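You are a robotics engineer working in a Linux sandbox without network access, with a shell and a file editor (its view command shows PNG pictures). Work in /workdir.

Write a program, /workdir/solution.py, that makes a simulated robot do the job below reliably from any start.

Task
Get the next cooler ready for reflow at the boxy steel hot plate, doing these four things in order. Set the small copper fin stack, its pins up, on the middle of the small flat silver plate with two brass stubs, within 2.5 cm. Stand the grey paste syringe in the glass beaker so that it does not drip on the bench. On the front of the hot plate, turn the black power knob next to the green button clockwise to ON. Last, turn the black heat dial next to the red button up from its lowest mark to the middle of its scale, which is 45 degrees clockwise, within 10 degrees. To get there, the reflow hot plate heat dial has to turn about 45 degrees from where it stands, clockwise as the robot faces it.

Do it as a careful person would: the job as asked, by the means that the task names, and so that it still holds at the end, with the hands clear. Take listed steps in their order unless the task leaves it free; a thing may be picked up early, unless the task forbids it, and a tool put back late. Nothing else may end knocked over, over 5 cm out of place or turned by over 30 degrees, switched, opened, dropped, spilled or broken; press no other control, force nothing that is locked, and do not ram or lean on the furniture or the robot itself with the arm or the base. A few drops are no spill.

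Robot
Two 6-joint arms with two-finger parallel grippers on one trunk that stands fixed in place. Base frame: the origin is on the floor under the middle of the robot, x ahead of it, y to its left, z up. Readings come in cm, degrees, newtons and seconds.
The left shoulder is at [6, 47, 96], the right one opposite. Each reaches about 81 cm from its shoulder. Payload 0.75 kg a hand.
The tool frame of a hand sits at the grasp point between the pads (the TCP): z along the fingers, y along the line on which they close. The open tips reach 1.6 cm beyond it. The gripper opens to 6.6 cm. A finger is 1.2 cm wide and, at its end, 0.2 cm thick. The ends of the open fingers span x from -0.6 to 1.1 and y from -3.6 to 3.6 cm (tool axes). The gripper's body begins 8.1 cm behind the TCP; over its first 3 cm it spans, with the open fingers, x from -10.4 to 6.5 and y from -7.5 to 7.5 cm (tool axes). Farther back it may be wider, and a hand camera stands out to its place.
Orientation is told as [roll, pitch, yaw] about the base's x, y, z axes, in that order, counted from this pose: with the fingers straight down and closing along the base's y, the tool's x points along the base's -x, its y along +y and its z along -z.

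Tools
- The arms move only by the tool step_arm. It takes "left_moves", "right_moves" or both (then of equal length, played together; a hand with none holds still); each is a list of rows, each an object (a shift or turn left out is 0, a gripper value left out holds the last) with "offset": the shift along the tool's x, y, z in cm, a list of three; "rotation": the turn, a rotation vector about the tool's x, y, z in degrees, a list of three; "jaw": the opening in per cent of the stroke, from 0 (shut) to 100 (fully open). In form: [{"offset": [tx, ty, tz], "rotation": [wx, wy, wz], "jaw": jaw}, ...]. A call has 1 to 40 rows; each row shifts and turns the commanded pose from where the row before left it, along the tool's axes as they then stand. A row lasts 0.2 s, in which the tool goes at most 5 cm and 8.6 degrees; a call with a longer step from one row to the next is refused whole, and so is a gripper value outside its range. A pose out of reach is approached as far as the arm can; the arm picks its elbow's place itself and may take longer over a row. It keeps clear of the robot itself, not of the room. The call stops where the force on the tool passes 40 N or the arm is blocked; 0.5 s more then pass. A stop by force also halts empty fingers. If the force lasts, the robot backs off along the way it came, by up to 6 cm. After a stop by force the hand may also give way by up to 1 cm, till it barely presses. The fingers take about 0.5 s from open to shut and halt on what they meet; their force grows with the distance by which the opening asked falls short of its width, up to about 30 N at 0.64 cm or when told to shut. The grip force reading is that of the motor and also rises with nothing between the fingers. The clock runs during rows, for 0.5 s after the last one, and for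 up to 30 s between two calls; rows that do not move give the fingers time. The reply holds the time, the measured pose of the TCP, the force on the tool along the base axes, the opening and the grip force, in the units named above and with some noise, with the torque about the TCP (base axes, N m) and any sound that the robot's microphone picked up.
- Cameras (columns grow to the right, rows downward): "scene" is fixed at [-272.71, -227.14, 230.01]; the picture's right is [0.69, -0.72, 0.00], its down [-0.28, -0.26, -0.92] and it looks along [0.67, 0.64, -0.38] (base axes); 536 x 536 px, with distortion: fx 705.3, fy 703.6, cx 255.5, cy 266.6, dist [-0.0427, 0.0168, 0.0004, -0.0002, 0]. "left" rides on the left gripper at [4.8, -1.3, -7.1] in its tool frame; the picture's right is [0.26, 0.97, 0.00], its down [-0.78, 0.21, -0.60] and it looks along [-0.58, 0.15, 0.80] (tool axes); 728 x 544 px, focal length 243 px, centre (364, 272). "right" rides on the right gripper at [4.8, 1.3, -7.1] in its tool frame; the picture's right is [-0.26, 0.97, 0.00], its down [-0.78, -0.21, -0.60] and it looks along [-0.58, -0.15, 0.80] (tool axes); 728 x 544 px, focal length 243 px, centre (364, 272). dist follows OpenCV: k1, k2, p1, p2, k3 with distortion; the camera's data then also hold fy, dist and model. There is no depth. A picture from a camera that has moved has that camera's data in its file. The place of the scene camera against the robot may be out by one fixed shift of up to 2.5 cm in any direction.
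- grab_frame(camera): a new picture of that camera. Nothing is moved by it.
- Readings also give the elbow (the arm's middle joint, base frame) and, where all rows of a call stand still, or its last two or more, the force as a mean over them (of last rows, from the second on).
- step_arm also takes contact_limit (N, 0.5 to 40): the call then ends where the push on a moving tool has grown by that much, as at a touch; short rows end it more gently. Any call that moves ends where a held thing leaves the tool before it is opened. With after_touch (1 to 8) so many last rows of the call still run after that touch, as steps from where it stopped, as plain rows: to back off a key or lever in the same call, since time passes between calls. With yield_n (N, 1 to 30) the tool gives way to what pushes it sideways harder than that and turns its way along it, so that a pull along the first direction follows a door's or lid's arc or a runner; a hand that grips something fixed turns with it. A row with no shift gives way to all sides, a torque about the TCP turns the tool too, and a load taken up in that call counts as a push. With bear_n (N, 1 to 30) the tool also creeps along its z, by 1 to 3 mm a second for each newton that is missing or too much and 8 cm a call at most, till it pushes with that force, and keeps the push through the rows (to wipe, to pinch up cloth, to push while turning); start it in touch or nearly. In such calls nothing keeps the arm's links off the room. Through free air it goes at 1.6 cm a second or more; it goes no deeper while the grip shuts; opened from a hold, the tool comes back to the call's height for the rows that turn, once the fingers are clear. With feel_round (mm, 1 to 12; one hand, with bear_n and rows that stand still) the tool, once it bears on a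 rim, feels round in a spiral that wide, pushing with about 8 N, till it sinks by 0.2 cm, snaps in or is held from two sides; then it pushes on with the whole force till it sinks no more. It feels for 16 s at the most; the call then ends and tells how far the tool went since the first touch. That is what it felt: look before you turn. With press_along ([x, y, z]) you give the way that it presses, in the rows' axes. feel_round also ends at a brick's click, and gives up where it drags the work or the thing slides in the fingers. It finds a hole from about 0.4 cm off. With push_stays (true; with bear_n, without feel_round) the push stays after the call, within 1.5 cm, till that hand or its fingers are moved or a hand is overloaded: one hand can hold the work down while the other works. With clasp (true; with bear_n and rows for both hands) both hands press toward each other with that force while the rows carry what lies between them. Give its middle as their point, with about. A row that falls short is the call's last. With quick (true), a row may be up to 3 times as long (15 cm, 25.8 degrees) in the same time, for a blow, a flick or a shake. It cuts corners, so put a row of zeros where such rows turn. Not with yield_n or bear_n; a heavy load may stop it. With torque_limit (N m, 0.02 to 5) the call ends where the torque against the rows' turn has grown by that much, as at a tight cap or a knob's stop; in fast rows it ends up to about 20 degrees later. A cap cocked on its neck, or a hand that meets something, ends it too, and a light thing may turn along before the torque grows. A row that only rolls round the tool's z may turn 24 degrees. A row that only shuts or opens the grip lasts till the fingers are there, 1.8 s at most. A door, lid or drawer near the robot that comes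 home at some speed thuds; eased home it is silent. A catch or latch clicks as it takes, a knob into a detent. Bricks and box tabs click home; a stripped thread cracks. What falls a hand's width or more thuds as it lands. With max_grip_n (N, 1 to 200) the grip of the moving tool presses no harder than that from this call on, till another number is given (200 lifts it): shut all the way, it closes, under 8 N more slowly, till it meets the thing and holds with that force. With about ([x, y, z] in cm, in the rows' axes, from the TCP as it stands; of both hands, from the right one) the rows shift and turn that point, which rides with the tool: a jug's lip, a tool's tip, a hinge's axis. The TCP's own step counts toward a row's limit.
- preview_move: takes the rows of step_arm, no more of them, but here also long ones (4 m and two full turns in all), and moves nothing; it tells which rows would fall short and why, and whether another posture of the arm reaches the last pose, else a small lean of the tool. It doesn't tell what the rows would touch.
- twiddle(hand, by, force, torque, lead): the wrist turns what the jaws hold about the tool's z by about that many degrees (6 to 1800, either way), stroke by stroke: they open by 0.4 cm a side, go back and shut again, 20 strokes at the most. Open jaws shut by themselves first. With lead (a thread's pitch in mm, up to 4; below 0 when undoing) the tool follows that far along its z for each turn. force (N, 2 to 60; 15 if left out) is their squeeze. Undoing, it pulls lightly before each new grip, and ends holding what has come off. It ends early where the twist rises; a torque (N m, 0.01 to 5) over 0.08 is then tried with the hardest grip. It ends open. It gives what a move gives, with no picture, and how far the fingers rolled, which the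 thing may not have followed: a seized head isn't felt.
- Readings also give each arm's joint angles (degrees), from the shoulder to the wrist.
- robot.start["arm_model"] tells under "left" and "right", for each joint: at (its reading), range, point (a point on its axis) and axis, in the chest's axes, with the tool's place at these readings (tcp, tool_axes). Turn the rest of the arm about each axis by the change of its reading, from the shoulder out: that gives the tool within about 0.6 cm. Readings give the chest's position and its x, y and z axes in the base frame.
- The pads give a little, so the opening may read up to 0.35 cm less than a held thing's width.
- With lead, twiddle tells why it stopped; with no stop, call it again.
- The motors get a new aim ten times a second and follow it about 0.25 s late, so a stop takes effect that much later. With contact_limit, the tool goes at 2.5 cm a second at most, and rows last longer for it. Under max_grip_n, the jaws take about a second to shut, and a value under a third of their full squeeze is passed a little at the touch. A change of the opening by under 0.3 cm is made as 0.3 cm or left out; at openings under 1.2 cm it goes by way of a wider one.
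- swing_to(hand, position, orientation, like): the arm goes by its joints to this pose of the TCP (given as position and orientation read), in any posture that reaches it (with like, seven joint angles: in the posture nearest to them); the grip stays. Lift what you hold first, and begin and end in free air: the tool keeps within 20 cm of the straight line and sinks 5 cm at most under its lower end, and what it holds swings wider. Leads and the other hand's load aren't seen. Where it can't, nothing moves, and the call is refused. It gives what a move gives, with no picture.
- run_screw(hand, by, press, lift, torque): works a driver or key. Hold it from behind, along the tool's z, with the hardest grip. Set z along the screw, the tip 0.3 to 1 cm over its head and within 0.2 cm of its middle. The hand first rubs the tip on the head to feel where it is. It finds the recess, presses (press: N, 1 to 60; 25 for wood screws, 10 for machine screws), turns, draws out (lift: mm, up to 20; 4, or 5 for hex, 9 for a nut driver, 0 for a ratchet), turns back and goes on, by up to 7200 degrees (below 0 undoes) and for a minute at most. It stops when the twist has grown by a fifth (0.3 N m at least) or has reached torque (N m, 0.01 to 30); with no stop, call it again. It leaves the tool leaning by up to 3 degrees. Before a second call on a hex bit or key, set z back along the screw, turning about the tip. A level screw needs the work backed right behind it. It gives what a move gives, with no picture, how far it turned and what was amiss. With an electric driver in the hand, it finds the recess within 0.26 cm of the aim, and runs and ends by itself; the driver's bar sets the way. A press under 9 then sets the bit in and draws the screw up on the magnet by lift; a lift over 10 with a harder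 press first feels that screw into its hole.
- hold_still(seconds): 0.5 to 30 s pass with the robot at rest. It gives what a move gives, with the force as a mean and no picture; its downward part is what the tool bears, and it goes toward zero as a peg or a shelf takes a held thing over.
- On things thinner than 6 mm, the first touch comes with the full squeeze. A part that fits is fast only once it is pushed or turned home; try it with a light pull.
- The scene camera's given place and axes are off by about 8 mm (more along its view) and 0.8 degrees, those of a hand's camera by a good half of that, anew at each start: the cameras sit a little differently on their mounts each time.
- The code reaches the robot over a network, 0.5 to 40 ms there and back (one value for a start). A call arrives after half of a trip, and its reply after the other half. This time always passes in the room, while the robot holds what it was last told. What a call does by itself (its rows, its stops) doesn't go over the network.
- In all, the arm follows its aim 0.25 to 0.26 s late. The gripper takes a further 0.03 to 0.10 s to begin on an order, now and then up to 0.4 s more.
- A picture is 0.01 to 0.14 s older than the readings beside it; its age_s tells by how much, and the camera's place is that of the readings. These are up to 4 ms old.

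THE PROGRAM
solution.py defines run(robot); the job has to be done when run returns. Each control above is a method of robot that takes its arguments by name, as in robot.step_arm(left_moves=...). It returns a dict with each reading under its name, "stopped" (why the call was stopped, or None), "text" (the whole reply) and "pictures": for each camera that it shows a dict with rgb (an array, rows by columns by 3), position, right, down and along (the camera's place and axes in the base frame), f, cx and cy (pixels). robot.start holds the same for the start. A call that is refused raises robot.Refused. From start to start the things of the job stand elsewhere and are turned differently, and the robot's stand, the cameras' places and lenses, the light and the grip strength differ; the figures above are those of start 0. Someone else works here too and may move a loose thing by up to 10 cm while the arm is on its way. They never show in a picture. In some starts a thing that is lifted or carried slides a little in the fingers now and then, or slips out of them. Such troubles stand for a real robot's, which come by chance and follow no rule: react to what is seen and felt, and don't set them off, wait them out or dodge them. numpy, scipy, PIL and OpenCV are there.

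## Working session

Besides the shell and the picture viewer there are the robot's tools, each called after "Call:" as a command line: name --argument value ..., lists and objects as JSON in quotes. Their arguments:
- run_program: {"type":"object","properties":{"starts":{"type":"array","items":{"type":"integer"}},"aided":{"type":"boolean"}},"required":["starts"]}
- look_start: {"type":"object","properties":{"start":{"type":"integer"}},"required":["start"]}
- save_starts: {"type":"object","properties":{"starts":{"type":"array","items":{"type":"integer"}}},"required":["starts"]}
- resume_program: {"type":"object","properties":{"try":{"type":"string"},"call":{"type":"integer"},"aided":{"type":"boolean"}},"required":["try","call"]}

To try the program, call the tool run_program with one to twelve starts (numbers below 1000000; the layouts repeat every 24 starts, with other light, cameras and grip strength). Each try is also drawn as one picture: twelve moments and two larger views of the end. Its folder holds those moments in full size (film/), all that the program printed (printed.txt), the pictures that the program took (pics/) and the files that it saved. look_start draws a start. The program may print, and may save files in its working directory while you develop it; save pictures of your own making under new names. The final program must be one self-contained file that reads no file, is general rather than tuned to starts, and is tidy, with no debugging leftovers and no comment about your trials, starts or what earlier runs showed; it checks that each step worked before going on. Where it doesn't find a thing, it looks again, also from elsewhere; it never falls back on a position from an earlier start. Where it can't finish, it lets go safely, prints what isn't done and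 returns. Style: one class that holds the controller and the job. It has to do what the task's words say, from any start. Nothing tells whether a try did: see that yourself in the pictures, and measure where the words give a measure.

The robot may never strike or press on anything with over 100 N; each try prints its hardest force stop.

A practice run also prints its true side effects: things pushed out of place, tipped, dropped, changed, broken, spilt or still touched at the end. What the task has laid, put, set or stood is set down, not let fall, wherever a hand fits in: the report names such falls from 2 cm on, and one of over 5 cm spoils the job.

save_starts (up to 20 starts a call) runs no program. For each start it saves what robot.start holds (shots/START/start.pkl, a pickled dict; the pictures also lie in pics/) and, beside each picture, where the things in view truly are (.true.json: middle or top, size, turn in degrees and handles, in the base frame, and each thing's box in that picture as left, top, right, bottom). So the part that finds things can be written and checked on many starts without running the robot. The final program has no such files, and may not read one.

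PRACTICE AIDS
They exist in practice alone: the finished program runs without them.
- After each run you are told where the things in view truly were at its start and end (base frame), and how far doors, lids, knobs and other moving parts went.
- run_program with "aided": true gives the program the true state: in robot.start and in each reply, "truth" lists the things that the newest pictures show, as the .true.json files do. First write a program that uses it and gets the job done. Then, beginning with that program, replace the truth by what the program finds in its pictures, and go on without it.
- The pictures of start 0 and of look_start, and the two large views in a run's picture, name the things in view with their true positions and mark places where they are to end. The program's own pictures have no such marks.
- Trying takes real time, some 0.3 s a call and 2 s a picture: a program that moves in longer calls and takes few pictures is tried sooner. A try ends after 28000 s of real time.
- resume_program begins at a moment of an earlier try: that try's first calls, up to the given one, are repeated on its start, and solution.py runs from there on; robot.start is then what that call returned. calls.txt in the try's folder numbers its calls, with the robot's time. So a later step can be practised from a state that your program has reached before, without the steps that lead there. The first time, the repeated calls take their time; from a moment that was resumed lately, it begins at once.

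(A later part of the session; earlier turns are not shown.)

```bash
cd /workdir; cat src/e_move.py src/f_stack.py
```

```text
    # Clearance

    def distance(self, points, ignore=()):
        """How far points in the bench frame are from the nearest obstacle."""
        boxes = [(shift(13.5), (13.5, 15.0, 6.4)), (shift(14.1), (12.0, 13.0, 7.5)), (shift(17.0, 4.0, 34.0), (9.0, 12.0, 10.0)),
                 (shift(22.0, 60.0), (16.0, 24.0, 20.0)), (inv(self.bench) @ shift(-11.0), (30.0, 70.0, 46.5)),
                 (shift(-0.5, -0.6, 3.5), (0.5, 4.1, 1.3))]
        boxes += [(shift(*(pivot + [-1.35, 0, -1.7])), (1.35, 1.7, 1.7)) for name, pivot in KNOBS.items() if name not in ignore]
        boxes += [(lying(*self.places[name]), half) for name, half in BULK.items() if name in self.places and name not in ignore]
        gaps = [box_distance(points, pose, np.array(half)) for pose, half in boxes]
        if "bench" not in ignore:
            gaps.append(points[..., Z] - (0.0 if BEAKER in self.places else RIM_HEIGHT))
        if BEAKER in self.places and BEAKER not in ignore:
            aside = norm(points[..., :2] - self.places[BEAKER][:2], axis=-1) - RIM
            above = points[..., Z] - RIM_HEIGHT
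            gaps.append(np.hypot(np.maximum(aside, 0), np.maximum(above, 0)) + np.minimum(np.maximum(aside, above), 0) - 0.5)
        if self.flange is not None and BEAKER not in ignore:
            gaps.append(norm((points - self.flange) * [1.0, 1.0, 1.6], axis=-1) - 1.7)
        return np.min(gaps, axis=0) - self.slack

    def clearance(self, hand, joints, width=STROKE, load=None, ignore=()):
        """The least gap of arm, hand and load at each set of joint readings, less what their place is in doubt."""
        elbow, wrist, tool = (inv(self.bench) @ frame for frame in links(hand, joints + self.errors[hand][:6]))
        skin = np.vstack(fingers(FINGER_SKIN, width) + [BODY] + ([] if load is None else [load]))
        gaps = self.distance(carry(tool, skin), ignore) - np.clip(-0.1 * skin[:, Z], 0.0, 0.8)
        arm = np.concatenate([carry(wrist, grid([0], [0], np.arange(-30, 1, 3))), carry(tool, grid([0], [0], [-17, -14]))], axis=-2)
        return np.minimum(gaps.min(axis=-1), self.distance(arm, ignore).min(axis=-1) - 5.0)

    def rate(self, hand, poses, width=STROKE, load=None, ignore=(), wanted=1.5):
        """A cost for each pose that grows near the joints' limits and near obstacles, and is infinite beyond."""
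        joints = self.aim_for(hand, poses)
        room = np.minimum(joints - JOINT_LOW, JOINT_HIGH - joints).min(axis=-1)
        cost = np.full(room.shape, np.inf)
        reached = np.flatnonzero(room > 0)
        for start in range(0, len(reached), 400):
            some = reached[start:start + 400]
            gap = self.clearance(hand, joints[some], width, load, ignore)
            cost[some] = np.where(gap > 0, 3 * np.maximum(1 - gap / wanted, 0) ** 2 + 3 * np.maximum(1 - room[some] / 20, 0) ** 2, np.inf)
        return cost

    # Moving

    def step(self, hand, rows):
        self.reading.update(self.robot.step_arm(**{f"{hand}_moves": rows}))
        stopped = self.reading["stopped"]
        if self.held[hand] is not None and (self.width(hand) < BARREL or "left the tool" in str(stopped)):
            raise Slip
        return not stopped

    def wind(self, hand):
        """How far the shoulder's command is ahead of its reading, by the torque that shows in the force."""
        wrist = links(hand, self.joints(hand))[1][:3, 3] - SHOULDER[hand]
        axis = np.cross([0.0, 0.0, 1.0], wrist) / norm(wrist[:2])
        return -SHOULDER_GIVE * np.cross(wrist, self.reading[f"{hand}_ft_force"]) @ axis - SAG * radius(hand, self.joints(hand))

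    def drive(self, hand, path, pace, press=0.0):
        """Takes the arm through a list of joint readings, bearing down with some force; False if it was stopped.

        Friction holds the shoulder until its command leads by enough, so that lead is added to the rows.
        """
        def leads(joints):
            return SHOULDER_LEAD + (LEAD_PER_CM + SHOULDER_GIVE * press) * radius(hand, joints)

        start, shoulder = self.joints(hand), np.eye(6)[1]
        lead = min(self.wind(hand), leads(start)[1]) if press else np.clip(self.wind(hand), *leads(start))
        aims = [start + lead * shoulder]
        for change, joints in zip(np.diff([start, *path], axis=0)[:, 1], path):
            up, down = leads(joints)
            lead = np.clip(lead + 4.0 * change * (down - up), up, down)
            probe = links(hand, np.linspace(aims[-1], joints + lead * shoulder, 9))[2]
            hops = np.array([unscrew(hop) for hop in inv(probe[:-1]) @ probe[1:]])
            count = int(8 * max(norm(hops[:, :3], axis=1).max(), norm(hops[:, 3:], axis=1).max() / 2.2) / pace) + 1
            aims += list(np.linspace(aims[-1], joints + lead * shoulder, count + 1)[1:])
        poses = links(hand, np.array(aims))[2]
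        rows = [{"offset": hop[:3].tolist(), "rotation": hop[3:].tolist()} for hop in map(unscrew, inv(poses[:-1]) @ poses[1:])]
        through = all(self.step(hand, rows[i:i + 40]) for i in range(0, len(rows), 40))
        self.strain[hand] = (self.strain[hand] + path[-1] - self.joints(hand)) * through
        return through

    def nudge(self, hand, pose):
        """One short move to a pose. Where the shoulder would hardly turn, the finer joints stand in for it."""
        goal = self.aim_for(hand, pose)
        change = goal[1] - self.joints(hand)[1]
        if abs(change) < 0.5:
            effect = np.array([unscrew(hop) for hop in inv(pose) @ self.tool(hand, goal + np.eye(6))]).T
            effect[3:] *= 0.05
            goal = goal + np.insert(np.linalg.lstsq(np.delete(effect, 1, axis=1), effect[:, 1] * change, rcond=None)[0], 1, -change)
        return self.drive(hand, [goal], 1.2)

    def miss(self, hand, pose):
        error = unscrew(inv(pose) @ self.tool(hand))
        return max(norm(error[:3]), norm(error[3:]) / 10)

    def settle(self, hand, pose, within=0.2, tries=5):
        """Corrects the tool's pose till it reads right; False if it does not get there."""
        for _ in range(tries):
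            if self.miss(hand, pose) < within or not self.nudge(hand, pose):
                break
        return self.miss(hand, pose) < within

    def relax(self, hand):
        """Takes back the part of the command that the tool could not follow."""
        hop = unscrew(inv(self.tool(hand, self.joints(hand) + self.strain[hand])) @ self.tool(hand))
        count = int(max(norm(hop[:3]), norm(hop[3:]) / 2) / 1.5) + 1
        self.step(hand, [{"offset": (hop[:3] / count).tolist(), "rotation": (hop[3:] / count).tolist()}] * count)
        self.strain[hand] = np.zeros(6)

    def slide(self, hand, pose, stride=1.2):
        """Moves the tool straight to a pose in corrected strides. If something holds it back, it gives up gently."""
        start = self.tool(hand)
        way = unscrew(inv(start) @ pose)
        count = int(max(norm(way[:3]), norm(way[3:]) / 5) / stride) + 1
        for index in range(1, count + 1):
            self.strain[hand] = np.zeros(6)
            waypoint = start @ screw(way * index / count)
            if not (self.nudge(hand, waypoint) and self.settle(hand, waypoint, 0.55, 2)):
                self.relax(hand)
                return False
        return True

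    def reach_in(self, hand, pose, jaw):
        """Sets the jaws and advances along the fingers to a pose; False if it does not get there."""
        self.grip(hand, jaw)
        if self.slide(hand, pose @ shift(z=-1.0)):
            self.settle(hand, pose @ shift(z=-1.0))
            self.settle(hand, pose, tries=2)
        return self.miss(hand, pose) < 0.75

    def withdraw(self, hand, rise=0.0):
        self.slide(hand, shift(z=rise) @ self.tool(hand) @ shift(z=-RUN_UP), 2.0)
        self.grip(hand, STROKE)

    def route(self, hand, goal, ignore=()):
        """The best way from here to some joint readings, over raised points if need be, and its least gap."""
        def raised(joints):
            pose = self.tool(hand, joints)
            options = [self.aim_for(hand, shift(z=rise) @ pose) for rise in (3.0, 8.0)]
            options += [joints - [0, lean, bend, 0, 0, 0] for lean, bend in ((7, -3), (15, -8), (28, -18))]
            return [[]] + [[option] for option in options if (option > JOINT_LOW - 3).all() and (option < JOINT_HIGH + 3).all()]

        start, load = self.joints(hand), self.held[hand]
        wanted = 3.0 if load is None else 1.8
        gaps = {}
        best = None
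        for first, last in product(raised(start), raised(goal)):
            path = [start, *first, *last, goal]
            for a, b in zip(path, path[1:]):
                if (key := (a.tobytes(), b.tobytes())) not in gaps:
                    joints = np.linspace(a, b, int(abs(b - a).max() / 3) + 4)
                    places = self.tool(hand, joints)[:, :3, 3]
                    gaps[key] = self.clearance(hand, joints, self.width(hand), load, ignore), places
            gap, places = (np.concatenate(values) for values in zip(*(gaps[a.tobytes(), b.tobytes()] for a, b in zip(path, path[1:]))))
            hops = np.r_[0, norm(np.diff(places, axis=0), axis=1)]
            needed = np.minimum(wanted, np.minimum(gap[0] + 0.3 * np.cumsum(hops), gap[-1] + 0.3 * (hops.sum() - np.cumsum(hops))))
            short = np.maximum(needed - gap, 0).max()
            cost = hops.sum() + 60 * short + 2 * len(path) + (0 if load is None else 2 * places[:, Z].max())
            if best is None or cost < best[0]:
                best = cost, path[1:], short
        return best[1:]

    def travel(self, hand, pose, ignore=()):
        """Takes the tool to a pose through free air, after sending the other arm out of the way."""
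        self.park(OTHER[hand])
        self.go(hand, self.aim_for(hand, pose), ignore)

    def go(self, hand, goal, ignore=()):
        for _ in range(3):
            path, _ = self.route(hand, goal, ignore)
            if self.drive(hand, path, 3.2 if self.held[hand] is None else 1.6):
                return
        raise Trouble(f"the {hand} arm is blocked")

    def park(self, hand):
        home = joints_for(hand, shift(28.0, SHOULDER[hand][Y], 117.0) @ DOWN)
        if abs(self.joints(hand) - home).max() > 6:
            self.go(hand, home)

    def grip(self, hand, width):
        self.step(hand, [{"jaw": 100.0 * min(width / STROKE, 1.0)}, {}])

    # Looking

    def glance(self, hand):
        self.step(hand, [{}])
        return self.snap(hand)

    def get_bearings(self):
        """Finds the hot plate, and calibrates both arms on it."""
        for hand in SIDE:
            self.drive(hand, [joints_for(hand, shift(28.0, SHOULDER[hand][Y], 117.0) @ DOWN)], 3.2)
        for azimuth, hand in product((20.0, -10.0, 50.0), SIDE):
            side = SIDE[hand]
            self.drive(hand, [joints_for(hand, shift(30.0, 24.0 * side, 116.0) @ pointing(-azimuth * side, 40.0))], 3.2)
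            found = self.find_buttons(self.glance(hand))
            if found:
                self.stand[:3] = found[1]
                break
        else:
            raise Trouble("the hot plate is nowhere to be seen")
        azimuth, tilt, roll, away = grid(np.arange(-60, 61, 10), (22, 36, 50), (-30, 0, 30), (24, 30, 36)).T
        poses = shift(-2.0, 0.0, 3.0) @ pointing(azimuth, tilt, roll) @ shift(z=-away)
        for hand in (hand, OTHER[hand]):
            options = np.flatnonzero(self.rate(hand, poses) < 1.0)
            if len(options) < 15:
                continue
            self.hands.append(hand)
            joints = self.aim_for(hand, poses[options])
            chosen = [norm(joints - joints.mean(axis=0), axis=1).argmin()]
            for _ in range(4):
                chosen.append(norm((joints[:, None] - joints[chosen]) * [2, 2, 1, 1, 1, 0.5], axis=2).min(axis=1).argmax())
            for index in chosen[:1] + sorted(chosen[1:], key=lambda index: joints[index, 5]):
                self.travel(hand, poses[options[index]])
                self.glance(hand)
        self.calibrate()
        self.slack = 0.0

    def vantage(self, points, away, hands, tilt, unlike):
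        """A hand and a pose from which it sees some points from about that far, unlike some earlier views."""
        azimuth, tilts, aside, back = grid(np.arange(-105, 106, 15), (0, 15, 30, 45, 60), (-0.05, 0.2), away + np.array([0, 5, 11, 20])).T
        poses = shift(*points.mean(axis=0)) @ pointing(azimuth, tilts) @ shift(aside * back, 0.0, -back)
        askew = np.degrees(np.arccos(np.minimum(poses[:, :3, Z] @ pointing(0.0, tilt)[:3, Z], 1.0)))
        options = []
        for hand in hands:
            cameras = poses @ self.lens(hand)
            cost = self.rate(hand, poses, self.width(hand), self.held[hand], wanted=4.0) + askew / 25 + (back - away) / 6
            cost += 15 * (1 - sample(self.free_pixels(hand), self.project(hand, cameras, points)).mean(axis=1))
            cost += abs(self.aim_for(hand, poses) - self.joints(hand)).max(axis=1) / 60
            for view in unlike:
                cost += 4 * np.exp(-norm(cameras[:, :3, 3] - self.camera(view)[:3, 3], axis=1) / 10)
            options.append((cost.min(), hand, poses[cost.argmin()]))
        cost, hand, pose = min(options, key=lambda option: option[0])
        if not np.isfinite(cost):
            raise Trouble("no camera can be brought to look there")
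        return hand, pose

    def look(self, points, away, hands=None, tilt=10.0, unlike=()):
        hand, pose = self.vantage(points, away, hands or self.hands, tilt, unlike)
        self.travel(hand, pose)
        return self.observe(hand)

    def observe(self, hand):
        view = self.glance(hand)
        self.align([view], (5, 2))
        return view

    def survey(self, unlike=()):
        """Views of the whole bench in front of the hot plate."""
        views = []
        for y in (-20.0, 0.0, 20.0):
            views.append(self.look(grid(np.arange(-28, -1, 3), y + np.arange(-12, 13, 3), [1.0]), 27.0, unlike=[*unlike, *views]))
        return views

    def note(self, name, views, within=13.0):
        """Updates the place of a thing from some views; False if they do not show it near its last place."""
        place = self.find(name, views, within)
        if place is None:
            return False
        if name in self.places:
            place[2] = self.places[name][2] + wrap(place[2] - self.places[name][2], THINGS[name].period)
        self.places[name] = place
        return True

    def search(self, name):
        """Finds a thing anew: near its last place first, then all over the bench, from ever other points."""
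        views = []
        if name in self.places:
            x, y = self.places[name][:2]
            for away in (22.0, 26.0, 30.0):
                views.append(self.look(grid(x + np.arange(-9, 10, 3), y + np.arange(-9, 10, 3), [THINGS[name].level]), away, unlike=views))
                if len(views) > 1 and self.note(name, views, 16.0):
                    return
        for _ in range(2):
            views += self.survey(views)
            if self.note(name, views[-3:], np.inf) or self.note(name, views, np.inf):
                return
        raise Trouble(f"the {name} cannot be found")

    # Handling

    def pose(self, name):
        return lying(*self.places[name])

    def locate(self, name, view):
        """Checks the place of a thing in a view; False if it has changed. A large change calls for more views."""
        before = self.places[name].copy()
        found = self.note(name, [view])
        moved, turned = norm((self.places[name] - before)[:2]), abs(self.places[name][2] - before[2])
        if not found or moved > 2.5 or turned > 20.0:
            self.places[name] = before
            self.search(name)
            return False
        return moved < 1.0 and turned < 8.0

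    def approach(self, name, hand, grasp):
        """Brings the open hand up to a thing and looks again; False if the thing is no longer where it was."""
        self.travel(hand, self.pose(name) @ grasp @ shift(z=-RUN_UP))
        return self.locate(name, self.observe(hand))

    def take(self, name, hand, index):
        """Picks a thing up with one of its grasps; False if it had been moved or the fingers missed it."""
        thing, grasp = THINGS[name], GRASPS[name].poses[index]
        if not self.approach(name, hand, grasp):
            return False
        pick = self.pose(name) @ grasp
        if self.reach_in(hand, pick, thing.jaw):
            self.grip(hand, 0.0)
            if abs(self.width(hand) - thing.width) < 0.45:
                self.held[hand], self.taken = carry(inv(grasp), thing.skin), (name, hand, index)
                del self.places[name]
                self.lift(hand, pick)
                return True
            self.grip(hand, thing.jaw)
        self.withdraw(hand)
        self.locate(name, self.observe(hand))
        return False

    def lift(self, hand, pose):
        """Raises a load; what lies partly under the hot plate's front is first drawn out."""
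        backs = np.arange(0.0, 5.0, 0.75)
        columns = shift(-backs[:, None], 0.0, np.linspace(1.0, 3.5, 4)) @ pose
        gaps = self.distance(carry(columns, self.held[hand]), ("bench",)).min(axis=(1, 2))
        back = backs[np.argmax(np.minimum(gaps, 0.7) - 0.05 * backs)]
        if back:
            self.slide(hand, shift(-back, 0.0, 0.5) @ pose)
        self.slide(hand, shift(-back, 0.0, 3.5) @ pose)

    def lose(self, name, hand):
        """Notes about where a thing has slipped from a hand, and takes the hand away from it."""
        x, y, _ = carry(self.tool(hand), self.held[hand]).mean(axis=0)
        self.held[hand], self.places[name] = None, np.array([x, y, 0.0, 0.0])
        self.grip(hand, max(self.width(hand) + 1.0, RELEASE_JAW))
        self.withdraw(hand, 2.0)

    def peek(self, name, hand, pose, unlike):
        """A view of a thing past the load in the hand, from as near to a pose as may be."""
        moves = grid(np.arange(-12, 13, 3), np.arange(-12, 13, 3), (0.0, 2.0, 4.5), (-25, 0, 25), (-54, -36, -18, 0, 18, 36, 54))
        poses = shift(*(pose[:3, 3] + moves[:, :3]).T) @ turn(Z, moves[:, 3]) @ shift(*-pose[:3, 3]) @ pose @ turn(Y, moves[:, 4])
        cameras = poses @ self.lens(hand)
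        corners = carry(self.pose(name), THINGS[name].parts[0].points)
        outline = np.vstack([corners, (corners + np.roll(corners, 1, axis=0)) / 2, (corners + np.roll(corners, 2, axis=0)) / 2])
        sight = cameras[:, :3, 3] - outline.mean(axis=0)
        cost = -14 * sample(self.free_pixels(hand), self.project(hand, cameras, outline)).mean(axis=1)
        cost += norm(moves * [1.0, 1.0, 2.0, 0.15, 0.15], axis=1) / 5 + np.maximum(40 - arc(sight[:, Z], norm(sight[:, :2], axis=1)), 0) / 5
        for view in unlike:
            cost += 4 * np.exp(-norm(cameras[:, :3, 3] - self.camera(view)[:3, 3], axis=1) / 6)
        some = np.argsort(cost)[:1200]
        cost = cost[some] + self.rate(hand, poses[some], self.width(hand), self.held[hand])
        if np.isfinite(cost.min()):
            self.travel(hand, poses[some[cost.argmin()]])
        return self.observe(hand)

    def recheck(self, name, hand, goal):
        """Makes sure of the place of the thing that a load is to go to; goal() gives the tool's pose over it."""
        views = []
        for _ in range(4):
            before = self.places[name].copy()
            views.append(self.peek(name, hand, goal(), views))
            if self.note(name, views[-2:]) and norm((self.places[name] - before)[:2]) < 1.0:
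                return True
        return False

    def put_down(self, goal=None):
        """Lowers the held thing till it bears at a goal, or else on a free spot, lets go, and looks at it."""
        name, hand, index = self.taken
        goal, grasp = self.free_spot() if goal is None else goal, GRASPS[name].poses[index]
        self.travel(hand, shift(z=2.5) @ goal @ grasp)
        if self.slide(hand, shift(z=0.9) @ goal @ grasp):
            self.settle(hand, shift(z=0.9) @ goal @ grasp, 0.3)
            self.slide(hand, shift(z=-0.4) @ goal @ grasp)
        self.relax(hand)
        left = self.tool(hand) @ inv(grasp)
        self.held[hand], self.places[name] = None, np.r_[left[:2, 3], arc(left[Y, X], left[X, X]), goal[Z, 3]]
        self.grip(hand, THINGS[name].jaw)
        self.withdraw(hand)
        view = self.observe(hand)
        if goal[Z, 3] > 0:
            self.locate(PLATE, view)
        self.locate(name, view)

    # Choosing grasps

    def grasp_costs(self, name, hand, poses, some=slice(None)):
        """What it costs a hand to take or leave a thing at each of some poses with each of some grasps."""
        tools = (poses[:, None] @ GRASPS[name].poses[some]).reshape(-1, 4, 4)
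        jaw, beneath = THINGS[name].jaw, (name, PLATE) if name == STACK else (name,)
        cost = self.rate(hand, tools, jaw, ignore=(*beneath, "bench"))
        good = np.isfinite(cost)
        cost[good] += self.rate(hand, tools[good] @ shift(z=-RUN_UP), ignore=(name,)) / 2
        cost[good] += self.rate(hand, shift(z=3.5) @ tools[good], jaw, ignore=beneath) / 2
        return cost.reshape(len(poses), -1) + GRASPS[name].costs[some]

    def gap(self, name, poses):
        """How far a thing would stand from other things and from the bench's rim at each pose."""
        points = carry(poses, THINGS[name].skin)
        return np.minimum(self.distance(points, (name, "bench")), points[..., X] + 29.0).min(axis=-1)

    def free_spots(self, name, near):
        """Poses on the bench where a thing may be laid, and what each costs for being far from a pose."""
        spots = lying(*grid(np.arange(-23, -8, 3.5), np.arange(-14, 19, 4), np.arange(0, 360, 30)).T)
        spots = spots[self.gap(name, spots) > 2.0]
        return spots, norm(spots[:, :3, 3] - near[:3, 3], axis=1) / 20

    def free_spot(self):
        """The best free spot for the held thing."""
        name, hand, index = self.taken
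        spots, costs = self.free_spots(name, self.tool(hand))
        costs = costs + self.grasp_costs(name, hand, spots, [index])[:, 0]
        if not np.isfinite(costs).any():
            raise Trouble(f"there is no room for the {name}")
        return spots[costs.argmin()]

    def carry_plan(self, name, takes, finishes, fair):
        """Chooses a hand and a grasp from what each costs now and at the goal.

        Where none is fair at both ends, also gives a free spot on which to lay the thing and grip it anew.
        """
        cost, *plan = min((np.min(takes[hand] + finishes[hand]), hand, np.argmin(takes[hand] + finishes[hand]), None)
                          for hand in self.hands)
        spots, detours = self.free_spots(name, self.pose(name))
        if cost > fair and len(spots):
            onward = []
            for hand in self.hands:
                some = np.argsort(finishes[hand] + GRASPS[name].costs)[:20]
                onward.append((self.grasp_costs(name, hand, spots, some) + finishes[hand][some]).min(axis=1))
            for hand in self.hands:
                some = np.argsort(takes[hand])[:10]
                relays = takes[hand][some] + self.grasp_costs(name, hand, spots, some) - GRASPS[name].costs[some]
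                relays += (np.min(onward, axis=0) + detours + 3.0)[:, None]
                if relays.min() < cost:
                    spot, index = np.unravel_index(relays.argmin(), relays.shape)
                    cost, plan = relays.min(), (hand, some[index], spots[spot])
        self.last_cost = cost
        if not np.isfinite(cost):
            raise Trouble(f"the {name} cannot be brought to its place")
        return plan

    # The fin stack

    def plate_costs(self, hand):
        """Poses of the stack on the plate, and what each costs with each grasp, more if askew or off the middle."""
        x, y, yaw, _ = self.places[PLATE]
        twist, back = grid(np.arange(0, 360, 15), (0.0, 0.8)).T
        goals = lying(x - back, y, yaw + twist, PLATE_HEIGHT)
        return goals, self.grasp_costs(STACK, hand, goals) + (1.5 * abs(np.sin(np.radians(twist))) + 2.0 * back)[:, None]

    def plate_goal(self, hand, index):
        goals, costs = self.plate_costs(hand)
        return goals[costs[:, index].argmin()] if np.isfinite(costs[:, index].min()) else self.free_spot()

    def drag_plan(self):
        """The hand, the pose with its shut fingertips on the fins, and the shift that brings the stack within reach."""
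        here = self.pose(STACK)
        heading, length = grid(np.arange(0, 360, 22.5), (3.0, 5.0, 7.0, 9.5, 12.0)).T
        pulls = shift(*(turn(Z, heading)[:, :3, X] * length[:, None]).T)
        gaps = np.array([self.gap(STACK, (np.eye(4) + share * (pulls - np.eye(4))) @ here) for share in (0.0, 0.25, 0.5, 0.75, 1.0)])
        costs = length / 6 + 8 * np.maximum(np.minimum(gaps[0] + 0.3, 1.5) - gaps[1:].min(axis=0), 0) + np.maximum(2.0 - gaps[-1], 0)
        for twist in (-12.0, 0.0, 12.0):
            takes = [self.grasp_costs(STACK, hand, pulls @ here @ turn(Z, twist)).min(axis=1) for hand in self.hands]
            costs += np.minimum(np.min(takes, axis=0), 6.0) * (0.5 if twist else 1.5)
        azimuth, tilt, roll, along = grid(np.arange(-75, 76, 15), (20, 32, 44, 56), (-60, -30, 0, 30, 60), (-2.0, 0.0, 2.0)).T
        turns = pointing(azimuth, tilt, roll)
        tips = carry(turns, np.vstack(fingers(FINGER, 0.0)))
        lowest = tips[np.arange(len(tips)), tips[..., Z].argmin(axis=1)]
        touches = shift(*(carry(here, np.c_[along, 0 * along, 0 * along + STACK_HEIGHT]) - lowest).T) @ turns
        best = np.inf, None
        for hand in self.hands:
            first = self.rate(hand, touches, 0.0, ignore=(STACK,), wanted=2.5) + (tilt / 50) ** 2 + (roll / 90) ** 2 + abs(along) / 2
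            some = np.argsort(first)[:40]
            for index in np.argsort(costs)[:8]:
                totals = first[some] + costs[index] + self.rate(hand, pulls[index] @ touches[some], 0.0, ignore=(STACK,), wanted=2.5)
                if totals.min() < best[0]:
                    best = totals.min(), (hand, touches[some[totals.argmin()]], pulls[index])
        if best[1] is None:
            raise Trouble("the fin stack is out of reach")
        return best[1]

    def drag_stack(self, hand, touch, pull):
        """Draws the stack to where it can be gripped, with the shut fingertips pressed on its fins."""
        grasp = inv(self.pose(STACK)) @ touch
        if not self.approach(STACK, hand, grasp):
            return
        touch = self.pose(STACK) @ grasp
        self.grip(hand, 0.0)
        if self.slide(hand, shift(z=0.6) @ touch):
            self.drive(hand, [self.aim_for(hand, touch)], 0.6, press=7.0)
            start, count = self.tool(hand), int(norm(pull[:3, 3]) / 2.0) + 1
            for index in range(1, count + 1):
                waypoint = shift(*pull[:3, 3] * index / count) @ start
                if not self.drive(hand, [self.aim_for(hand, waypoint)], 0.6, press=7.0) or self.miss(hand, waypoint) > 1.8:
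                    break
            self.places[STACK][:2] += (self.tool(hand) - start)[:2, 3]
        self.drive(hand, [self.aim_for(hand, shift(z=2.0) @ self.tool(hand))], 1.2)
        self.withdraw(hand)
        self.locate(STACK, self.observe(hand))

    def carry_stack(self, hand, index, spot):
        """Takes the stack and sets it down on a spot, or else on the plate."""
        grasp = GRASPS[STACK].poses[index]
        if not self.take(STACK, hand, index):
            return
        if spot is not None:
            self.put_down(spot)
        elif self.recheck(PLATE, hand, lambda: shift(z=2.5) @ self.plate_goal(hand, index) @ grasp):
            self.put_down(self.plate_goal(hand, index))
        else:
            self.put_down()
            self.search(PLATE)

    def set_stack(self):
        for _ in range(10):
            takes = {hand: self.grasp_costs(STACK, hand, self.pose(STACK)[None])[0] for hand in self.hands}
            if min(costs.min() for costs in takes.values()) > 4.0:
                self.drag_stack(*self.drag_plan())
                continue
            finishes = {hand: self.plate_costs(hand)[1].min(axis=0) for hand in self.hands}
            hand, index, spot = self.carry_plan(STACK, takes, finishes, 5.0)
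            try:
                self.carry_stack(hand, index, spot)
            except Slip:
                self.lose(STACK, hand)
                self.search(STACK)
            if norm((self.places[STACK] - self.places[PLATE])[:2]) < 1.7:
                return
        raise Trouble("the fin stack does not come to rest on the plate")
```

```bash
cd /workdir; cat src/g_syringe.py src/h_knob.py; cat devjob.py; cat sub.py; cat solution.py; cat tmp/sol_resume.py
```

```text
    # The syringe

    def insertions(self, hand, hold):
        """Ways to lower the syringe into the beaker, nozzle first: the tool's poses over and in it, and the costs."""
        lean, height = np.meshgrid((-12.0, -4.0, 4.0, 11.0, 17.0, 22.0), np.arange(0.7, 4.0, 0.2), indexing="ij")
        standing = turn(Y, 90 + lean) @ turn(X, 180.0) @ shift(-SYRINGE_END) @ hold
        lowered = shift(-0.62 * (RIM_HEIGHT - height) * np.tan(np.radians(lean)), 0.0, height) @ standing
        wall = np.vstack([disc(Z, RIM_HEIGHT - below, RIM, count=60) for below in (0.0, 1.0)])
        gap = finger_distance(carry(inv(lowered), wall), RELEASE_JAW).min(axis=-1)
        fit = np.where(gap > 0.4, (height / 1.4) ** 2 + 8 * np.maximum(0.8 - gap, 0) + (lean / 30) ** 2, np.inf)
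        best = np.arange(len(fit)), fit.argmin(axis=1)
        beaker = lying(*self.places[BEAKER][:2], np.arange(-135, 136, 15))[:, None]
        over = (beaker @ shift(z=RIM_HEIGHT + 2.2) @ standing[best]).reshape(-1, 4, 4)
        inside = (beaker @ lowered[best]).reshape(-1, 4, 4)
        cost = self.rate(hand, inside, RELEASE_JAW, ignore=(BEAKER, SYRINGE)) + np.tile(fit[best], len(beaker))
        good = np.isfinite(cost)
        cost[good] += self.rate(hand, over[good], 2 * BARREL, ignore=(SYRINGE,)) / 2
        cost[good] += self.rate(hand, inside[good] @ shift(z=-RUN_UP), ignore=(BEAKER, SYRINGE)) / 2
        return over, inside, cost

    def syringe_plan(self):
        grasps, count = GRASPS[SYRINGE], len(SYRINGE_LEANS)
        takes = {hand: self.grasp_costs(SYRINGE, hand, self.pose(SYRINGE)[None])[0] for hand in self.hands}
        finishes = {hand: np.repeat([self.insertions(hand, hold)[2].min() if fit else np.inf
                                     for hold, fit in zip(grasps.holds[::count], grasps.near_flange[::count])], count)
                    for hand in self.hands}
        return self.carry_plan(SYRINGE, takes, finishes, 7.0)

    def insertion(self, hand, hold):
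        over, inside, cost = self.insertions(hand, hold)
        return over[cost.argmin()], inside[cost.argmin()], cost.min()

    def insert(self, hand, hold):
        """Lowers the held syringe into the beaker and lets go; False, still holding it, if it does not go in."""
        if not self.recheck(BEAKER, hand, lambda: self.insertion(hand, hold)[0]):
            return False
        over, inside, cost = self.insertion(hand, hold)
        if not np.isfinite(cost):
            return False
        self.travel(hand, over)
        self.settle(hand, over, 0.3)
        if not self.slide(hand, inside) and self.miss(hand, inside) > 2.5:
            self.slide(hand, over)
            return False
        self.held[hand] = None
        self.grip(hand, RELEASE_JAW)
        self.withdraw(hand, 2.0)
        return True

    def carry_syringe(self, hand, index, spot):
        """Takes the syringe to a spot, or else to the beaker; True if it was let go in there."""
        if not self.take(SYRINGE, hand, index):
            return False
        if spot is None and self.insert(hand, GRASPS[SYRINGE].holds[index]):
            return True
        self.put_down(spot)
        if spot is None:
            self.search(BEAKER)
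        return False

    def syringe_stands(self):
        """Looks at the beaker from several sides and tells whether the syringe stands in it."""
        views = []
        for _ in range(2):
            self.flange = np.r_[self.places[BEAKER][:2], FLANGE_HEIGHT]
            for _ in range(2):
                views.append(self.look(carry(self.pose(BEAKER), disc(Z, RIM_HEIGHT, RIM + 2.0)), 14.0, unlike=views))
            if not self.note(BEAKER, views[-2:]):
                self.search(BEAKER)
            self.flange = self.find_flange(views[-2:])
            if self.flange is not None:
                return True
        return False

    def stand_syringe(self):
        for _ in range(7):
            plan = self.syringe_plan()
            try:
                if not self.carry_syringe(*plan):
                    continue
            except Slip:
                self.lose(SYRINGE, plan[0])
            if self.syringe_stands():
                self.places.pop(SYRINGE, None)
                return
            self.search(SYRINGE)
        raise Trouble("the syringe does not come to stand in the beaker")

    # The knobs

    def twist_plan(self, name, start, end, pushing):
        """The first twist of the best series that takes a knob from one angle to another, with the series' cost.

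        In a twist the jaws shut at a first angle, which brings the blade in line with them, and turn it to a
        last one. The series may end in a push, which costs so much more.
        """
        angles = np.linspace(start, end, int(abs(end - start) / 10) + 2)
        poses = (blade(self.pivots[name], angles)[:, None] @ KNOB_HOLDS).reshape(-1, 4, 4)
        twists = []
        for hand in self.hands:
            near, far = (self.rate(hand, tools, KNOB_JAW, ignore=(name,), wanted=1.0).reshape(len(angles), -1)
                         for tools in (poses, poses @ shift(z=-RUN_UP)))
            for first, last in combinations_with_replacement(range(len(angles)), 2):
                costs = near[first:last + 1].max(axis=0) + (far[first] + far[last]) / 4 + KNOB_HOLD_COSTS
                twists.append((costs.min() + 1.5, hand, costs.argmin(), first, last))
        onward = np.zeros(len(angles))
        for here in reversed(range(len(angles) - 1)):
            leads = abs(angles - angles[here])
            cost, hand, hold, first, last = min((cost + (leads[first] / 25) ** 2 + onward[last], hand, hold, first, last)
                                                for cost, hand, hold, first, last in twists
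                                                if first >= here and last > here and leads[first] < 39)
            onward[here] = min(cost, pushing + 1.0 + leads[-1] / 15)
        return cost, hand, KNOB_HOLDS[hold], angles[first], angles[last]

    def twist(self, name, hand, hold, first, last):
        """Grips a knob's blade and turns it; False if the fingers did not get hold of it."""
        self.travel(hand, blade(self.pivots[name], first) @ hold @ shift(z=-RUN_UP))
        self.find_pointer(name, self.observe(hand))
        pivot = self.pivots[name]
        held = self.reach_in(hand, blade(pivot, first) @ hold, KNOB_JAW)
        if held:
            self.grip(hand, 0.0)
            held = self.width(hand) > 0.5
            self.strain[hand] = np.zeros(6)
            for _ in range(2):
                rest = -unscrew(inv(blade(pivot, last)) @ self.tool(hand) @ inv(hold))[3 + X]
                steps = shift(*pivot) @ turn(X, np.linspace(0.0, rest, int(abs(rest) / 6) + 2)[1:]) @ shift(*-pivot)
                if abs(rest) < 1.5 or not self.drive(hand, list(self.aim_for(hand, steps @ self.tool(hand))), 1.2):
                    break
            self.relax(hand)
            self.grip(hand, KNOB_JAW)
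        self.withdraw(hand)
        return held

    def push_plan(self, name, start, end):
        """The same for pushing the blade on clockwise with a fingertip, which needs less room but is less exact."""
        azimuth, tilt, roll = grid(np.arange(-60, 61, 15), (35, 50, 65, 80), np.arange(-90, 91, 30)).T
        attitudes, first = pointing(azimuth, tilt, roll), start - 30.0
        poses = knob_pushes(self.pivots[name], np.linspace(first, end, 4), attitudes).reshape(-1, 4, 4)
        plans = []
        for hand in self.hands:
            near, far = (self.rate(hand, tools, jaw, ignore=(name,), wanted=1.0).reshape(4, -1).max(axis=0)
                         for tools, jaw in ((poses, 0.0), (poses @ shift(z=-RUN_UP), STROKE)))
            costs = near + far / 2 + (azimuth / 45) ** 2 + ((tilt - 65) / 35) ** 2 + (roll / 120) ** 2
            costs += (end - start) / 15 if end > start else np.inf
            plans.append((costs.min(), hand, attitudes[costs.argmin()], first, end))
        return min(plans, key=lambda plan: plan[0])

    def push(self, name, hand, attitude, first, last):
        """Pushes a knob's blade round with the shut fingertips; False if they did not get behind it."""
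        def poses():
            return knob_pushes(self.pivots[name], np.linspace(first, last, int((last - first) / 20) + 2), attitude)[:, 0]

        self.travel(hand, poses()[0] @ shift(z=-RUN_UP))
        self.find_pointer(name, self.observe(hand))
        behind = self.reach_in(hand, poses()[0], 0.0)
        if behind:
            for pose in poses()[1:]:
                self.strain[hand] = np.zeros(6)
                self.settle(hand, pose, 0.12, 2)
            self.relax(hand)
        self.withdraw(hand)
        return behind

    def read_knob(self, name, hand, felt):
        """The angle of a knob by its pointer, or else as it was felt."""
        views = [self.observe(hand)]
        while (angle := self.find_pointer(name, views[-1])) is None and len(views) < 4:
            views.append(self.look(disc(X, -2.0, 2.5) + KNOBS[name], 9.0, tilt=65.0, unlike=views))
        return felt if angle is None else angle

    def turn_knob(self, name, goal, against_stop=False):
        """Turns a knob from its lowest mark to an angle. Against a stop it aims a little beyond, and may well push."""
        angle = 0.0
        beyond, pushing, low, high = (2.0, 4.0, -4.0, np.inf) if against_stop else (0.0, 20.0, -5.5, 5.5)
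        for _ in range(6):
            twist = self.twist_plan(name, angle, goal + beyond, pushing)
            push = self.push_plan(name, angle, goal + 4 * beyond)
            stroke, (cost, hand, *plan) = (self.push, push) if push[0] + pushing < twist[0] else (self.twist, twist)
            self.last_cost = cost
            if not np.isfinite(cost):
                raise Trouble(f"the {name} is out of reach")
            felt = plan[-1] if stroke(name, hand, *plan) else angle
            angle = self.read_knob(name, hand, felt)
            if low < angle - goal < high:
                return
        raise Trouble(f"the {name} stays at {angle:.0f} degrees")

    # The job

    def take_stock(self):
        self.survey()
        views = list(self.views)
        for name in (BEAKER, PLATE, STACK, SYRINGE):
            if not self.note(name, views):
                self.search(name)

    def clear_hands(self):
        """Sets down what is still held, and takes both hands away."""
        for hand in SIDE:
            with suppress(Trouble, Slip, self.robot.Refused):
                if self.held[hand] is not None:
                    self.put_down()
        for hand in SIDE:
            with suppress(Trouble, Slip, self.robot.Refused):
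                self.park(hand)

    def run(self):
        steps = [("set the fin stack on the plate", self.set_stack),
                 ("stand the syringe in the beaker", self.stand_syringe),
                 ("turn the power on", lambda: self.turn_knob("power knob", 90.0, against_stop=True)),
                 ("turn the heat dial to the middle of its scale", lambda: self.turn_knob("heat dial", 45.0))]
        try:
            self.get_bearings()
            self.take_stock()
            while steps:
                steps[0][1]()
                del steps[0]
        except (Trouble, self.robot.Refused) as trouble:
            print(f"Stopped: {trouble}. Not done: {'; '.join(text for text, _ in steps)}.")
        self.clear_hands()


def run(robot):
    Job(robot).run()
import sys,pickle,time,glob,os,traceback
exec(''.join(open(f).read() for f in sorted(glob.glob('/workdir/src/*.py'))))
np.set_printoptions(linewidth=200,suppress=True,precision=2)
NAMES={STACK:'pasted fin stack',PLATE:'dull cold plate',SYRINGE:'paste syringe',BEAKER:'glass beaker'}
def fmt(a):
    if isinstance(a,np.ndarray): return str(a.round(1)) if a.ndim<2 else 'P'+str(a[:3,3].round(1))
    return '%.1f'%a if isinstance(a,float) else str(a)
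class Dev(Job):
    watch=STACK
    def drive(s,hand,path,pace,**k):
        ok=super().drive(hand,path,pace,**k);s.log('   off',(s.tool(hand)-s.tool(hand,path[-1]))[:3,3],'dq',(s.joints(hand)-path[-1]).round(1));return ok
    def __init__(s,robot,state=None):
        s.f=open('log.txt','w');s.steps=[];s.pics=[];s.truth={};s.n=0;s.t0=time.time();s.was={};s.carrying=None;s.drift=0
        if state:
            s.__dict__.update(pickle.load(open(state,'rb')));s.robot=robot;s.reading.update(robot.start);s.views=[SimpleNamespace(**v) for v in s.views]
        else: super().__init__(robot)
        s.eat(robot.start)
    def eat(s,r):
        for t in r.get('truth') or []: s.truth[t['name']]=t
    def log(s,*a): print(s.n,*a,file=s.f,flush=True)
    def say(s,*a): s.log('##',*a);print(s.n,*a)
    def centre(s,name):
        t=s.truth.get(NAMES[name]);k=s.truth.get('reflow hot plate power switch')
        return np.array(t['centre'])-np.array(k['pivot'])+[0,9.8,4.8] if t and k else np.full(3,np.nan)
    def true(s,name):
        if name in KNOBS: return s.truth.get('reflow hot plate '+('power switch' if name[0]=='p' else name),{}).get('now')
        t=s.truth.get(NAMES[name]);c=s.centre(name)
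        if not t: return c
        if name==PLATE: c[:2]-=.9*np.array([np.cos(np.radians(t['yaw'])),np.sin(np.radians(t['yaw']))])
        return np.r_[c[:2],t['yaw']] if name in(PLATE,BEAKER) else np.r_[c,t['yaw'],t.get('tilt',0)]
    def step(s,hand,rows):
        try: return super().step(hand,rows)
        finally:
            ok=not s.reading['stopped'];s.n+=1;s.eat(s.reading);T=s.tool(hand);extra=[]
            if s.held[hand] is not None:
                sk=THINGS[s.watch].skin;c=(sk.min(0)+sk.max(0))/2;A=np.linalg.lstsq(np.c_[sk,np.ones(len(sk))],s.held[hand],rcond=None)[0]
                d=carry(inv(T),[s.centre(s.watch)])[0]-np.r_[c,1]@A;extra=['inhand',d]
                if s.carrying is not None and norm(d-s.carrying)>.45 and T[2,3]<26: s.say('in-hand jump',s.watch,fmt(s.carrying),fmt(d),'z %.1f'%T[2,3])
                s.carrying=d
            else: s.carrying=None
            s.log(hand,len(rows),'p',T[:3,3],'z',T[:3,2],'q',s.joints(hand).round(1),'F',s.reading[hand+'_ft_force'],'M',s.reading[hand+'_torque'][0],'w',s.width(hand),s.reading[hand+'_finger_force'],'t',s.reading['clock'],'' if ok else s.reading['stopped'],'S',s.true(s.watch),*extra,*[l for l in s.reading['text'].split('\n') if any(w in l.lower() for w in('sound','click','thud','microphone'))])
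            if not ok: s.say('STOP',s.reading['stopped'][:50],fmt(T))
            for n in NAMES:
                c=s.centre(n)
                if n in s.was and norm(c-s.was[n])>(2.5 if n==s.watch else .25) and not(n==s.watch and s.held[hand] is not None): s.say('moved',n,fmt(s.was[n]),fmt(c),'hand',fmt(T))
                s.was[n]=c
    def snap(s,hand):
        rb=s.robot;r=rb.grab_frame(camera=hand);s.n+=1;s.eat(r)
        s.robot=SimpleNamespace(grab_frame=lambda camera:r);v=super().snap(hand);s.robot=rb;v.n=s.n
        s.pics.append(dict(n=s.n,h=hand,pic={k:x for k,x in r['pictures'][hand].items() if k!='rgb'},jpg=cv2.imencode('.jpg',np.asarray(r['pictures'][hand]['rgb']),[1,97])[1],read={k:x for k,x in s.reading.items() if k not in('pictures','truth')},truth=dict(s.truth),load=s.held[hand],errors={h:e.copy() for h,e in s.errors.items()},stand=s.stand.copy(),places={k:p.copy() for k,p in s.places.items()}))
        s.log('snap',hand);return v
    def find(s,name,views,w):
        p=super().find(name,views,w);t=s.true(name)
        s.log('find',name,[v.n for v in views][-3:],p,'true',t,[round(float(x[0]),2) for x in s.last_fits])
        if p is None or norm(p[:2]-t[:2])>.8: s.say('find',name,len(views),fmt(p),'true',fmt(t),'%.2f'%max(x[0] for x in s.last_fits))
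        return p
    def find_pointer(s,name,view):
        a=super().find_pointer(name,view);(s.say if a is None or s.true(name) is not None and abs(a-s.true(name))>2.5 else s.log)('pointer',fmt(a),'true',s.true(name),*map(fmt,s.last_pointer));return a
    def find_flange(s,views):
        a=super().find_flange(views);s.say('flange',fmt(a),'%.2f'%s.last_contrast,'true',fmt(s.true(SYRINGE)));return a
    def route(s,hand,goal,ignore=()):
        r=super().route(hand,goal,ignore);(s.say if r[1]>1.2 else s.log)('route',len(r[0]),'short',round(r[1],2));return r
    def carry_plan(s,name,*a):
        p=super().carry_plan(name,*a);s.say('plan',name,*map(fmt,p),fmt(s.last_cost));return p
    def drag_stack(s,*a): s.say('drag',a[0],fmt(a[2]));super().drag_stack(*a)
    def twist(s,name,hand,hold,a,b):
        c=s.last_cost;r=super().twist(name,hand,hold,a,b);s.say('twist',name,hand,'%.0f-%.0f cost %.1f ->'%(a,b,c),s.true(name),r);return r
    def push(s,name,hand,hold,a,b):
        c=s.last_cost;r=super().push(name,hand,hold,a,b);s.say('push',name,hand,'%.0f-%.0f cost %.1f ->'%(a,b,c),s.true(name),r);return r
    def lose(s,name,hand): s.say('SLIP',name,fmt(s.tool(hand)));super().lose(name,hand);s.say('fell to',fmt(s.true(name)))
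    def slide(s,hand,pose,*a):
        ok=super().slide(hand,pose,*a)
        if not ok: s.log('slide short',fmt(s.tool(hand)),fmt(pose))
        return ok
    def set_stack(s): s.watch=STACK;s.state('stack.pkl');super().set_stack();s.say('stack off by %.1f'%norm(s.true(STACK)[:2]-s.true(PLATE)[:2]))
    def stand_syringe(s): s.watch=SYRINGE;s.state('syringe.pkl');super().stand_syringe()
    def turn_knob(s,name,*a,**k): s.watch=name;s.state(name.split()[0]+'.pkl');super().turn_knob(name,*a,**k)
    def state(s,name):
        d={k:v for k,v in s.__dict__.items() if k not in('robot','f','pics','t0','steps')};d['reading']={k:v for k,v in s.reading.items() if k!='pictures'}
        d['views']=[{k:getattr(v,k) for k in('hand','joints','marks','n')} for v in s.views]
        pickle.dump(d,open(name,'wb'));s.log('## state',name)
    def save(s):
        pickle.dump(dict(pics=s.pics,mount=s.mount,optics=s.optics,errors=s.errors,stand=s.stand),open('pics.pkl','wb'));s.say('real %.0f s, cpu %.0f, clock %.0f'%(time.time()-s.t0,time.process_time(),s.reading['clock']))
import glob
def sub(a,b):
    fs=[f for f in glob.glob('/workdir/src/*.py') if a in open(f).read()]
    assert len(fs)==1 and open(fs[0]).read().count(a)==1,(fs,a)
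    s=open(fs[0]).read();open(fs[0],'w').write(s.replace(a,b))
def subdef(name,new):
    """replace a method (def name ... up to next def / comment header at the same indent)"""
    import re
    for f in sorted(glob.glob('/workdir/src/*.py')):
        s=open(f).read();m=re.search(r'^    def %s\(.*?(?=^\n    def |^\n    # |^\n    @|\Z)'%name,s,re.S|re.M)
        if m: open(f,'w').write(s[:m.start()]+new.strip('\n')+'\n'+s[m.end():]);return
    raise KeyError(name)
exec(open('/workdir/devjob.py').read())
def run(robot):
    j=Dev(robot)
    try: j.run()
    finally: j.save()
exec(open('/workdir/devjob.py').read())
def run(robot):
    j=Dev(robot,'/workdir/runs/015_start12/power.pkl')
    try:
        j.turn_knob('power knob',90.,against_stop=True);j.turn_knob('heat dial',45.);j.clear_hands()
    finally: j.save()
```

```bash
cd /workdir; cat > build.sh <<'E'
#!/bin/bash
# builds the self-contained solution.py from src/
cat /workdir/src/*.py | grep -v 'self\.last_' > /workdir/solution.py
python3 -m py_compile /workdir/solution.py && wc /workdir/solution.py
E
chmod +x build.sh; ./build.sh; cat tmp/t36.py; cat tmp/t28.py; cat off.py; cat lay.py
```

```text
 1376  8515 72551 /workdir/solution.py
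exec(open('/workdir/off.py').read())
import os
out=[]
for run in sorted(os.path.basename(r) for r in glob.glob('runs/01[4578]_*')):
    D=pickle.load(open(f'/workdir/runs/{run}/pics.pkl','rb'));sk=THINGS[SYRINGE].skin
    L={p['n']:p for p in D['pics'] if p['load'] is not None and len(p['load'])==len(sk)}
    if not L: continue
    j,V=load(run,list(L)[:3])
    for n,v in V.items():
        j.reading.update(L[n]['read']);v.free=j.free_pixels(v.hand)
        A=np.linalg.lstsq(np.c_[sk,np.ones(len(sk))],L[n]['load'],rcond=None)[0];G=np.eye(4);G[:3]=A.T
        T=j.tool(v.hand,v.joints)
        t=v.truth['paste syringe'];k=v.truth['reflow hot plate power switch'];c=np.array(t['centre'])-k['pivot']+[0,9.8,4.8]
        ps=np.arange(-40,40,.5);R=T@turn(Y,ps)@G
        e=abs(np.degrees(np.arccos(R[:,2,2]))-t['tilt'])+abs(wrap(arc(R[:,1,0],R[:,0,0])-t['yaw']))*np.hypot(R[:,1,0],R[:,0,0])
        p=ps[e.argmin()];S=turn(Y,p)@G;S[:3,3]+=carry(inv(T),[c])[0]-carry(S,[[0,0,.9]])[0]
        print(run,n,'pitch',p,'res %.1f'%e.min(),'tip err',(carry(S,[[5.3,0,.9]])-carry(G,[[5.3,0,.9]]))[0].round(1),'axis',G[:3,0])
        out.append(dict(run=run,n=n,G=G,S=S,lens=j.lens(v.hand),grey=v.grey.astype('f2'),colour=v.colour.astype('u1'),free=v.free.astype('u1'),optics={k:x for k,x in j.optics[v.hand].items() if k!='rgb'}))
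pickle.dump(out,open('tmp/inhand.pkl','wb'))
exec(open('/workdir/off.py').read())
ims=[]
P=[part(p.points,inside=0,grain=.08) for p in THINGS[SYRINGE].parts]
for run in sys.argv[1:]:
    D=pickle.load(open(f'/workdir/runs/{run}/pics.pkl','rb'));sk=THINGS[SYRINGE].skin
    L={p['n']:p for p in D['pics'] if p['load'] is not None and len(p['load'])==len(sk)}
    j,V=load(run,list(L)[:3])
    for n,v in V.items():
        j.reading.update(L[n]['read']);v.free=j.free_pixels(v.hand)
        A=np.linalg.lstsq(np.c_[sk,np.ones(len(sk))],L[n]['load'],rcond=None)[0];G=np.eye(4);G[:3]=A.T
        T=j.tool(v.hand,v.joints);pivot=shift(0.3,0,.7)
        def inhand(x): return pivot@shift(x[0],0,x[1])@turn(Y,x[2])@inv(pivot)@G
        t=v.truth['paste syringe'];k=v.truth['reflow hot plate power switch'];c=np.array(t['centre'])-k['pivot']+[0,9.8,4.8]
        F=[j.fit(P,[v],lambda x:T@inhand(x),np.array(x0,float),[.5,.5,6.]) for x0 in ([0,0,0],[0,.6,-8],[0,.6,8])]
        x,s=max(F,key=lambda f:f[1]);ax=(T@inhand(x))[:3,0]
        print(run,n,x,[round(f[1],2) for f in F],'centre err before',(carry(inv(T),[c])[0]-carry(G,[[0,0,.9]])[0]).round(1),'after',(carry(inv(T),[c])[0]-carry(inhand(x),[[0,0,.9]])[0]).round(1),'tilt %.0f true'%np.degrees(np.arcsin(-ax[2])),t['tilt'])
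        im=(255*(np.clip(v.colour[:,:,::-1],0,255)/255)**.8).astype('u1')
        for pose,col in ((G,(0,0,255)),(inhand(x),(0,255,0))):
            for p in P: cv2.polylines(im,[cv2.convexHull(np.rint(j.project(v.hand,j.lens(v.hand),carry(pose,p.points))).astype(np.int32))],True,col)
        ims.append(label(np.ascontiguousarray(im[::-1,::-1][150:,220:560]),n))
tile(ims,5,scale=.9)
import sys,pickle,time,glob; sys.path.insert(0,'/workdir')
SRC=''.join(open(f).read() for f in sorted(glob.glob('/workdir/src/*.py')))
exec(SRC)
class Fake:
    def __init__(s,start): s.start=start
    def grab_frame(s,camera): return {'pictures':{camera:s.pic}}
def feed(j,l):
    j.robot.pic=l['pic'];j.reading.update(l['read']);return j.snap(l['h'])
def draw(j,v,things,reach=2):
    im=(255*(np.clip(v.colour[:,:,::-1],0,255)/255)**.8).astype('u1')
    for parts,pose in things:
        m=j.trace(v,parts,pose,reach)
        for p,r in zip(j.project(v.hand,inv(pose)@j.camera(v),m[:,:3]),m): 
            if 0<=p[0]<727 and 0<=p[1]<543: im[int(round(p[1])),int(round(p[0]))]=(0,255,0) if r[7]>.06 and abs(r[6])<1.2 else (0,0,255)
    return np.ascontiguousarray(im[::-1,::-1])
np.set_printoptions(linewidth=200,suppress=True,precision=2)
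NAMES={STACK:'pasted fin stack',PLATE:'dull cold plate',SYRINGE:'paste syringe',BEAKER:'glass beaker'}
def load(run,ns=None,final=True):
    D=pickle.load(open(glob.glob(f'/workdir/runs/{run}/pics.pkl')[0],'rb'));j=Job.__new__(Job)
    j.__dict__.update(robot=Fake(None),reading={},views=[],mount=D['mount'],optics=D['optics'],errors=D['errors'],stand=D['stand'],held={h:None for h in SIDE},places={},finger_marks={},flange=None,slack=0.,hands=list(SIDE),strain={h:np.zeros(6) for h in SIDE},pivots=dict(KNOBS));V={}
    for l in D['pics']:
        if ns is not None and l['n'] not in ns: continue
        l['pic']['rgb']=cv2.imdecode(l['jpg'],1);j.held[l['h']]=l['load'];v=feed(j,l);v.n=l['n'];v.truth=l['truth'];v.places=l['places'];V[v.n]=v;j.held[l['h']]=None
    return j,V
def true(v,name):
    t=v.truth.get(NAMES[name]);k=v.truth.get('reflow hot plate power switch')
    c=np.array(t['centre'])-np.array(k['pivot'])+[0,9.8,4.8]
    if name==PLATE: c[:2]-=.9*np.array([np.cos(np.radians(t['yaw'])),np.sin(np.radians(t['yaw']))])
    return np.r_[c[:2],t['yaw']]
def tile(ims,cols,out='/workdir/tmp/a.png',scale=1.):
    ims=list(ims)
    while len(ims)%cols: ims.append(ims[0]*0)
    cv2.imwrite(out,cv2.resize(np.vstack([np.hstack(ims[i:i+cols]) for i in range(0,len(ims),cols)]),None,fx=scale,fy=scale,interpolation=cv2.INTER_AREA))
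def label(im,t): cv2.putText(im,str(t),(5,22),0,.7,(0,255,255),2);return im
exec(open('/workdir/off.py').read())
import json
def layout(s):
    T={}
    for c in ['scene','left','right']:
        for t in json.load(open(f'/workdir/shots/{s}/pics/000_{c}.true.json'))['things']: T[t['name']]=t
    d=pickle.load(open(f'/workdir/shots/{s}/start.pkl','rb'))
    j=Job(Fake(d));j.slack=0.;j.hands=list(SIDE)
    j.stand=np.r_[np.array(T['reflow hot plate power switch']['pivot'])-[0,9.8,4.8],0]
    v=SimpleNamespace(truth=T)
    for n in NAMES: j.places[n]=np.r_[true(v,n),0.]
    return j
```

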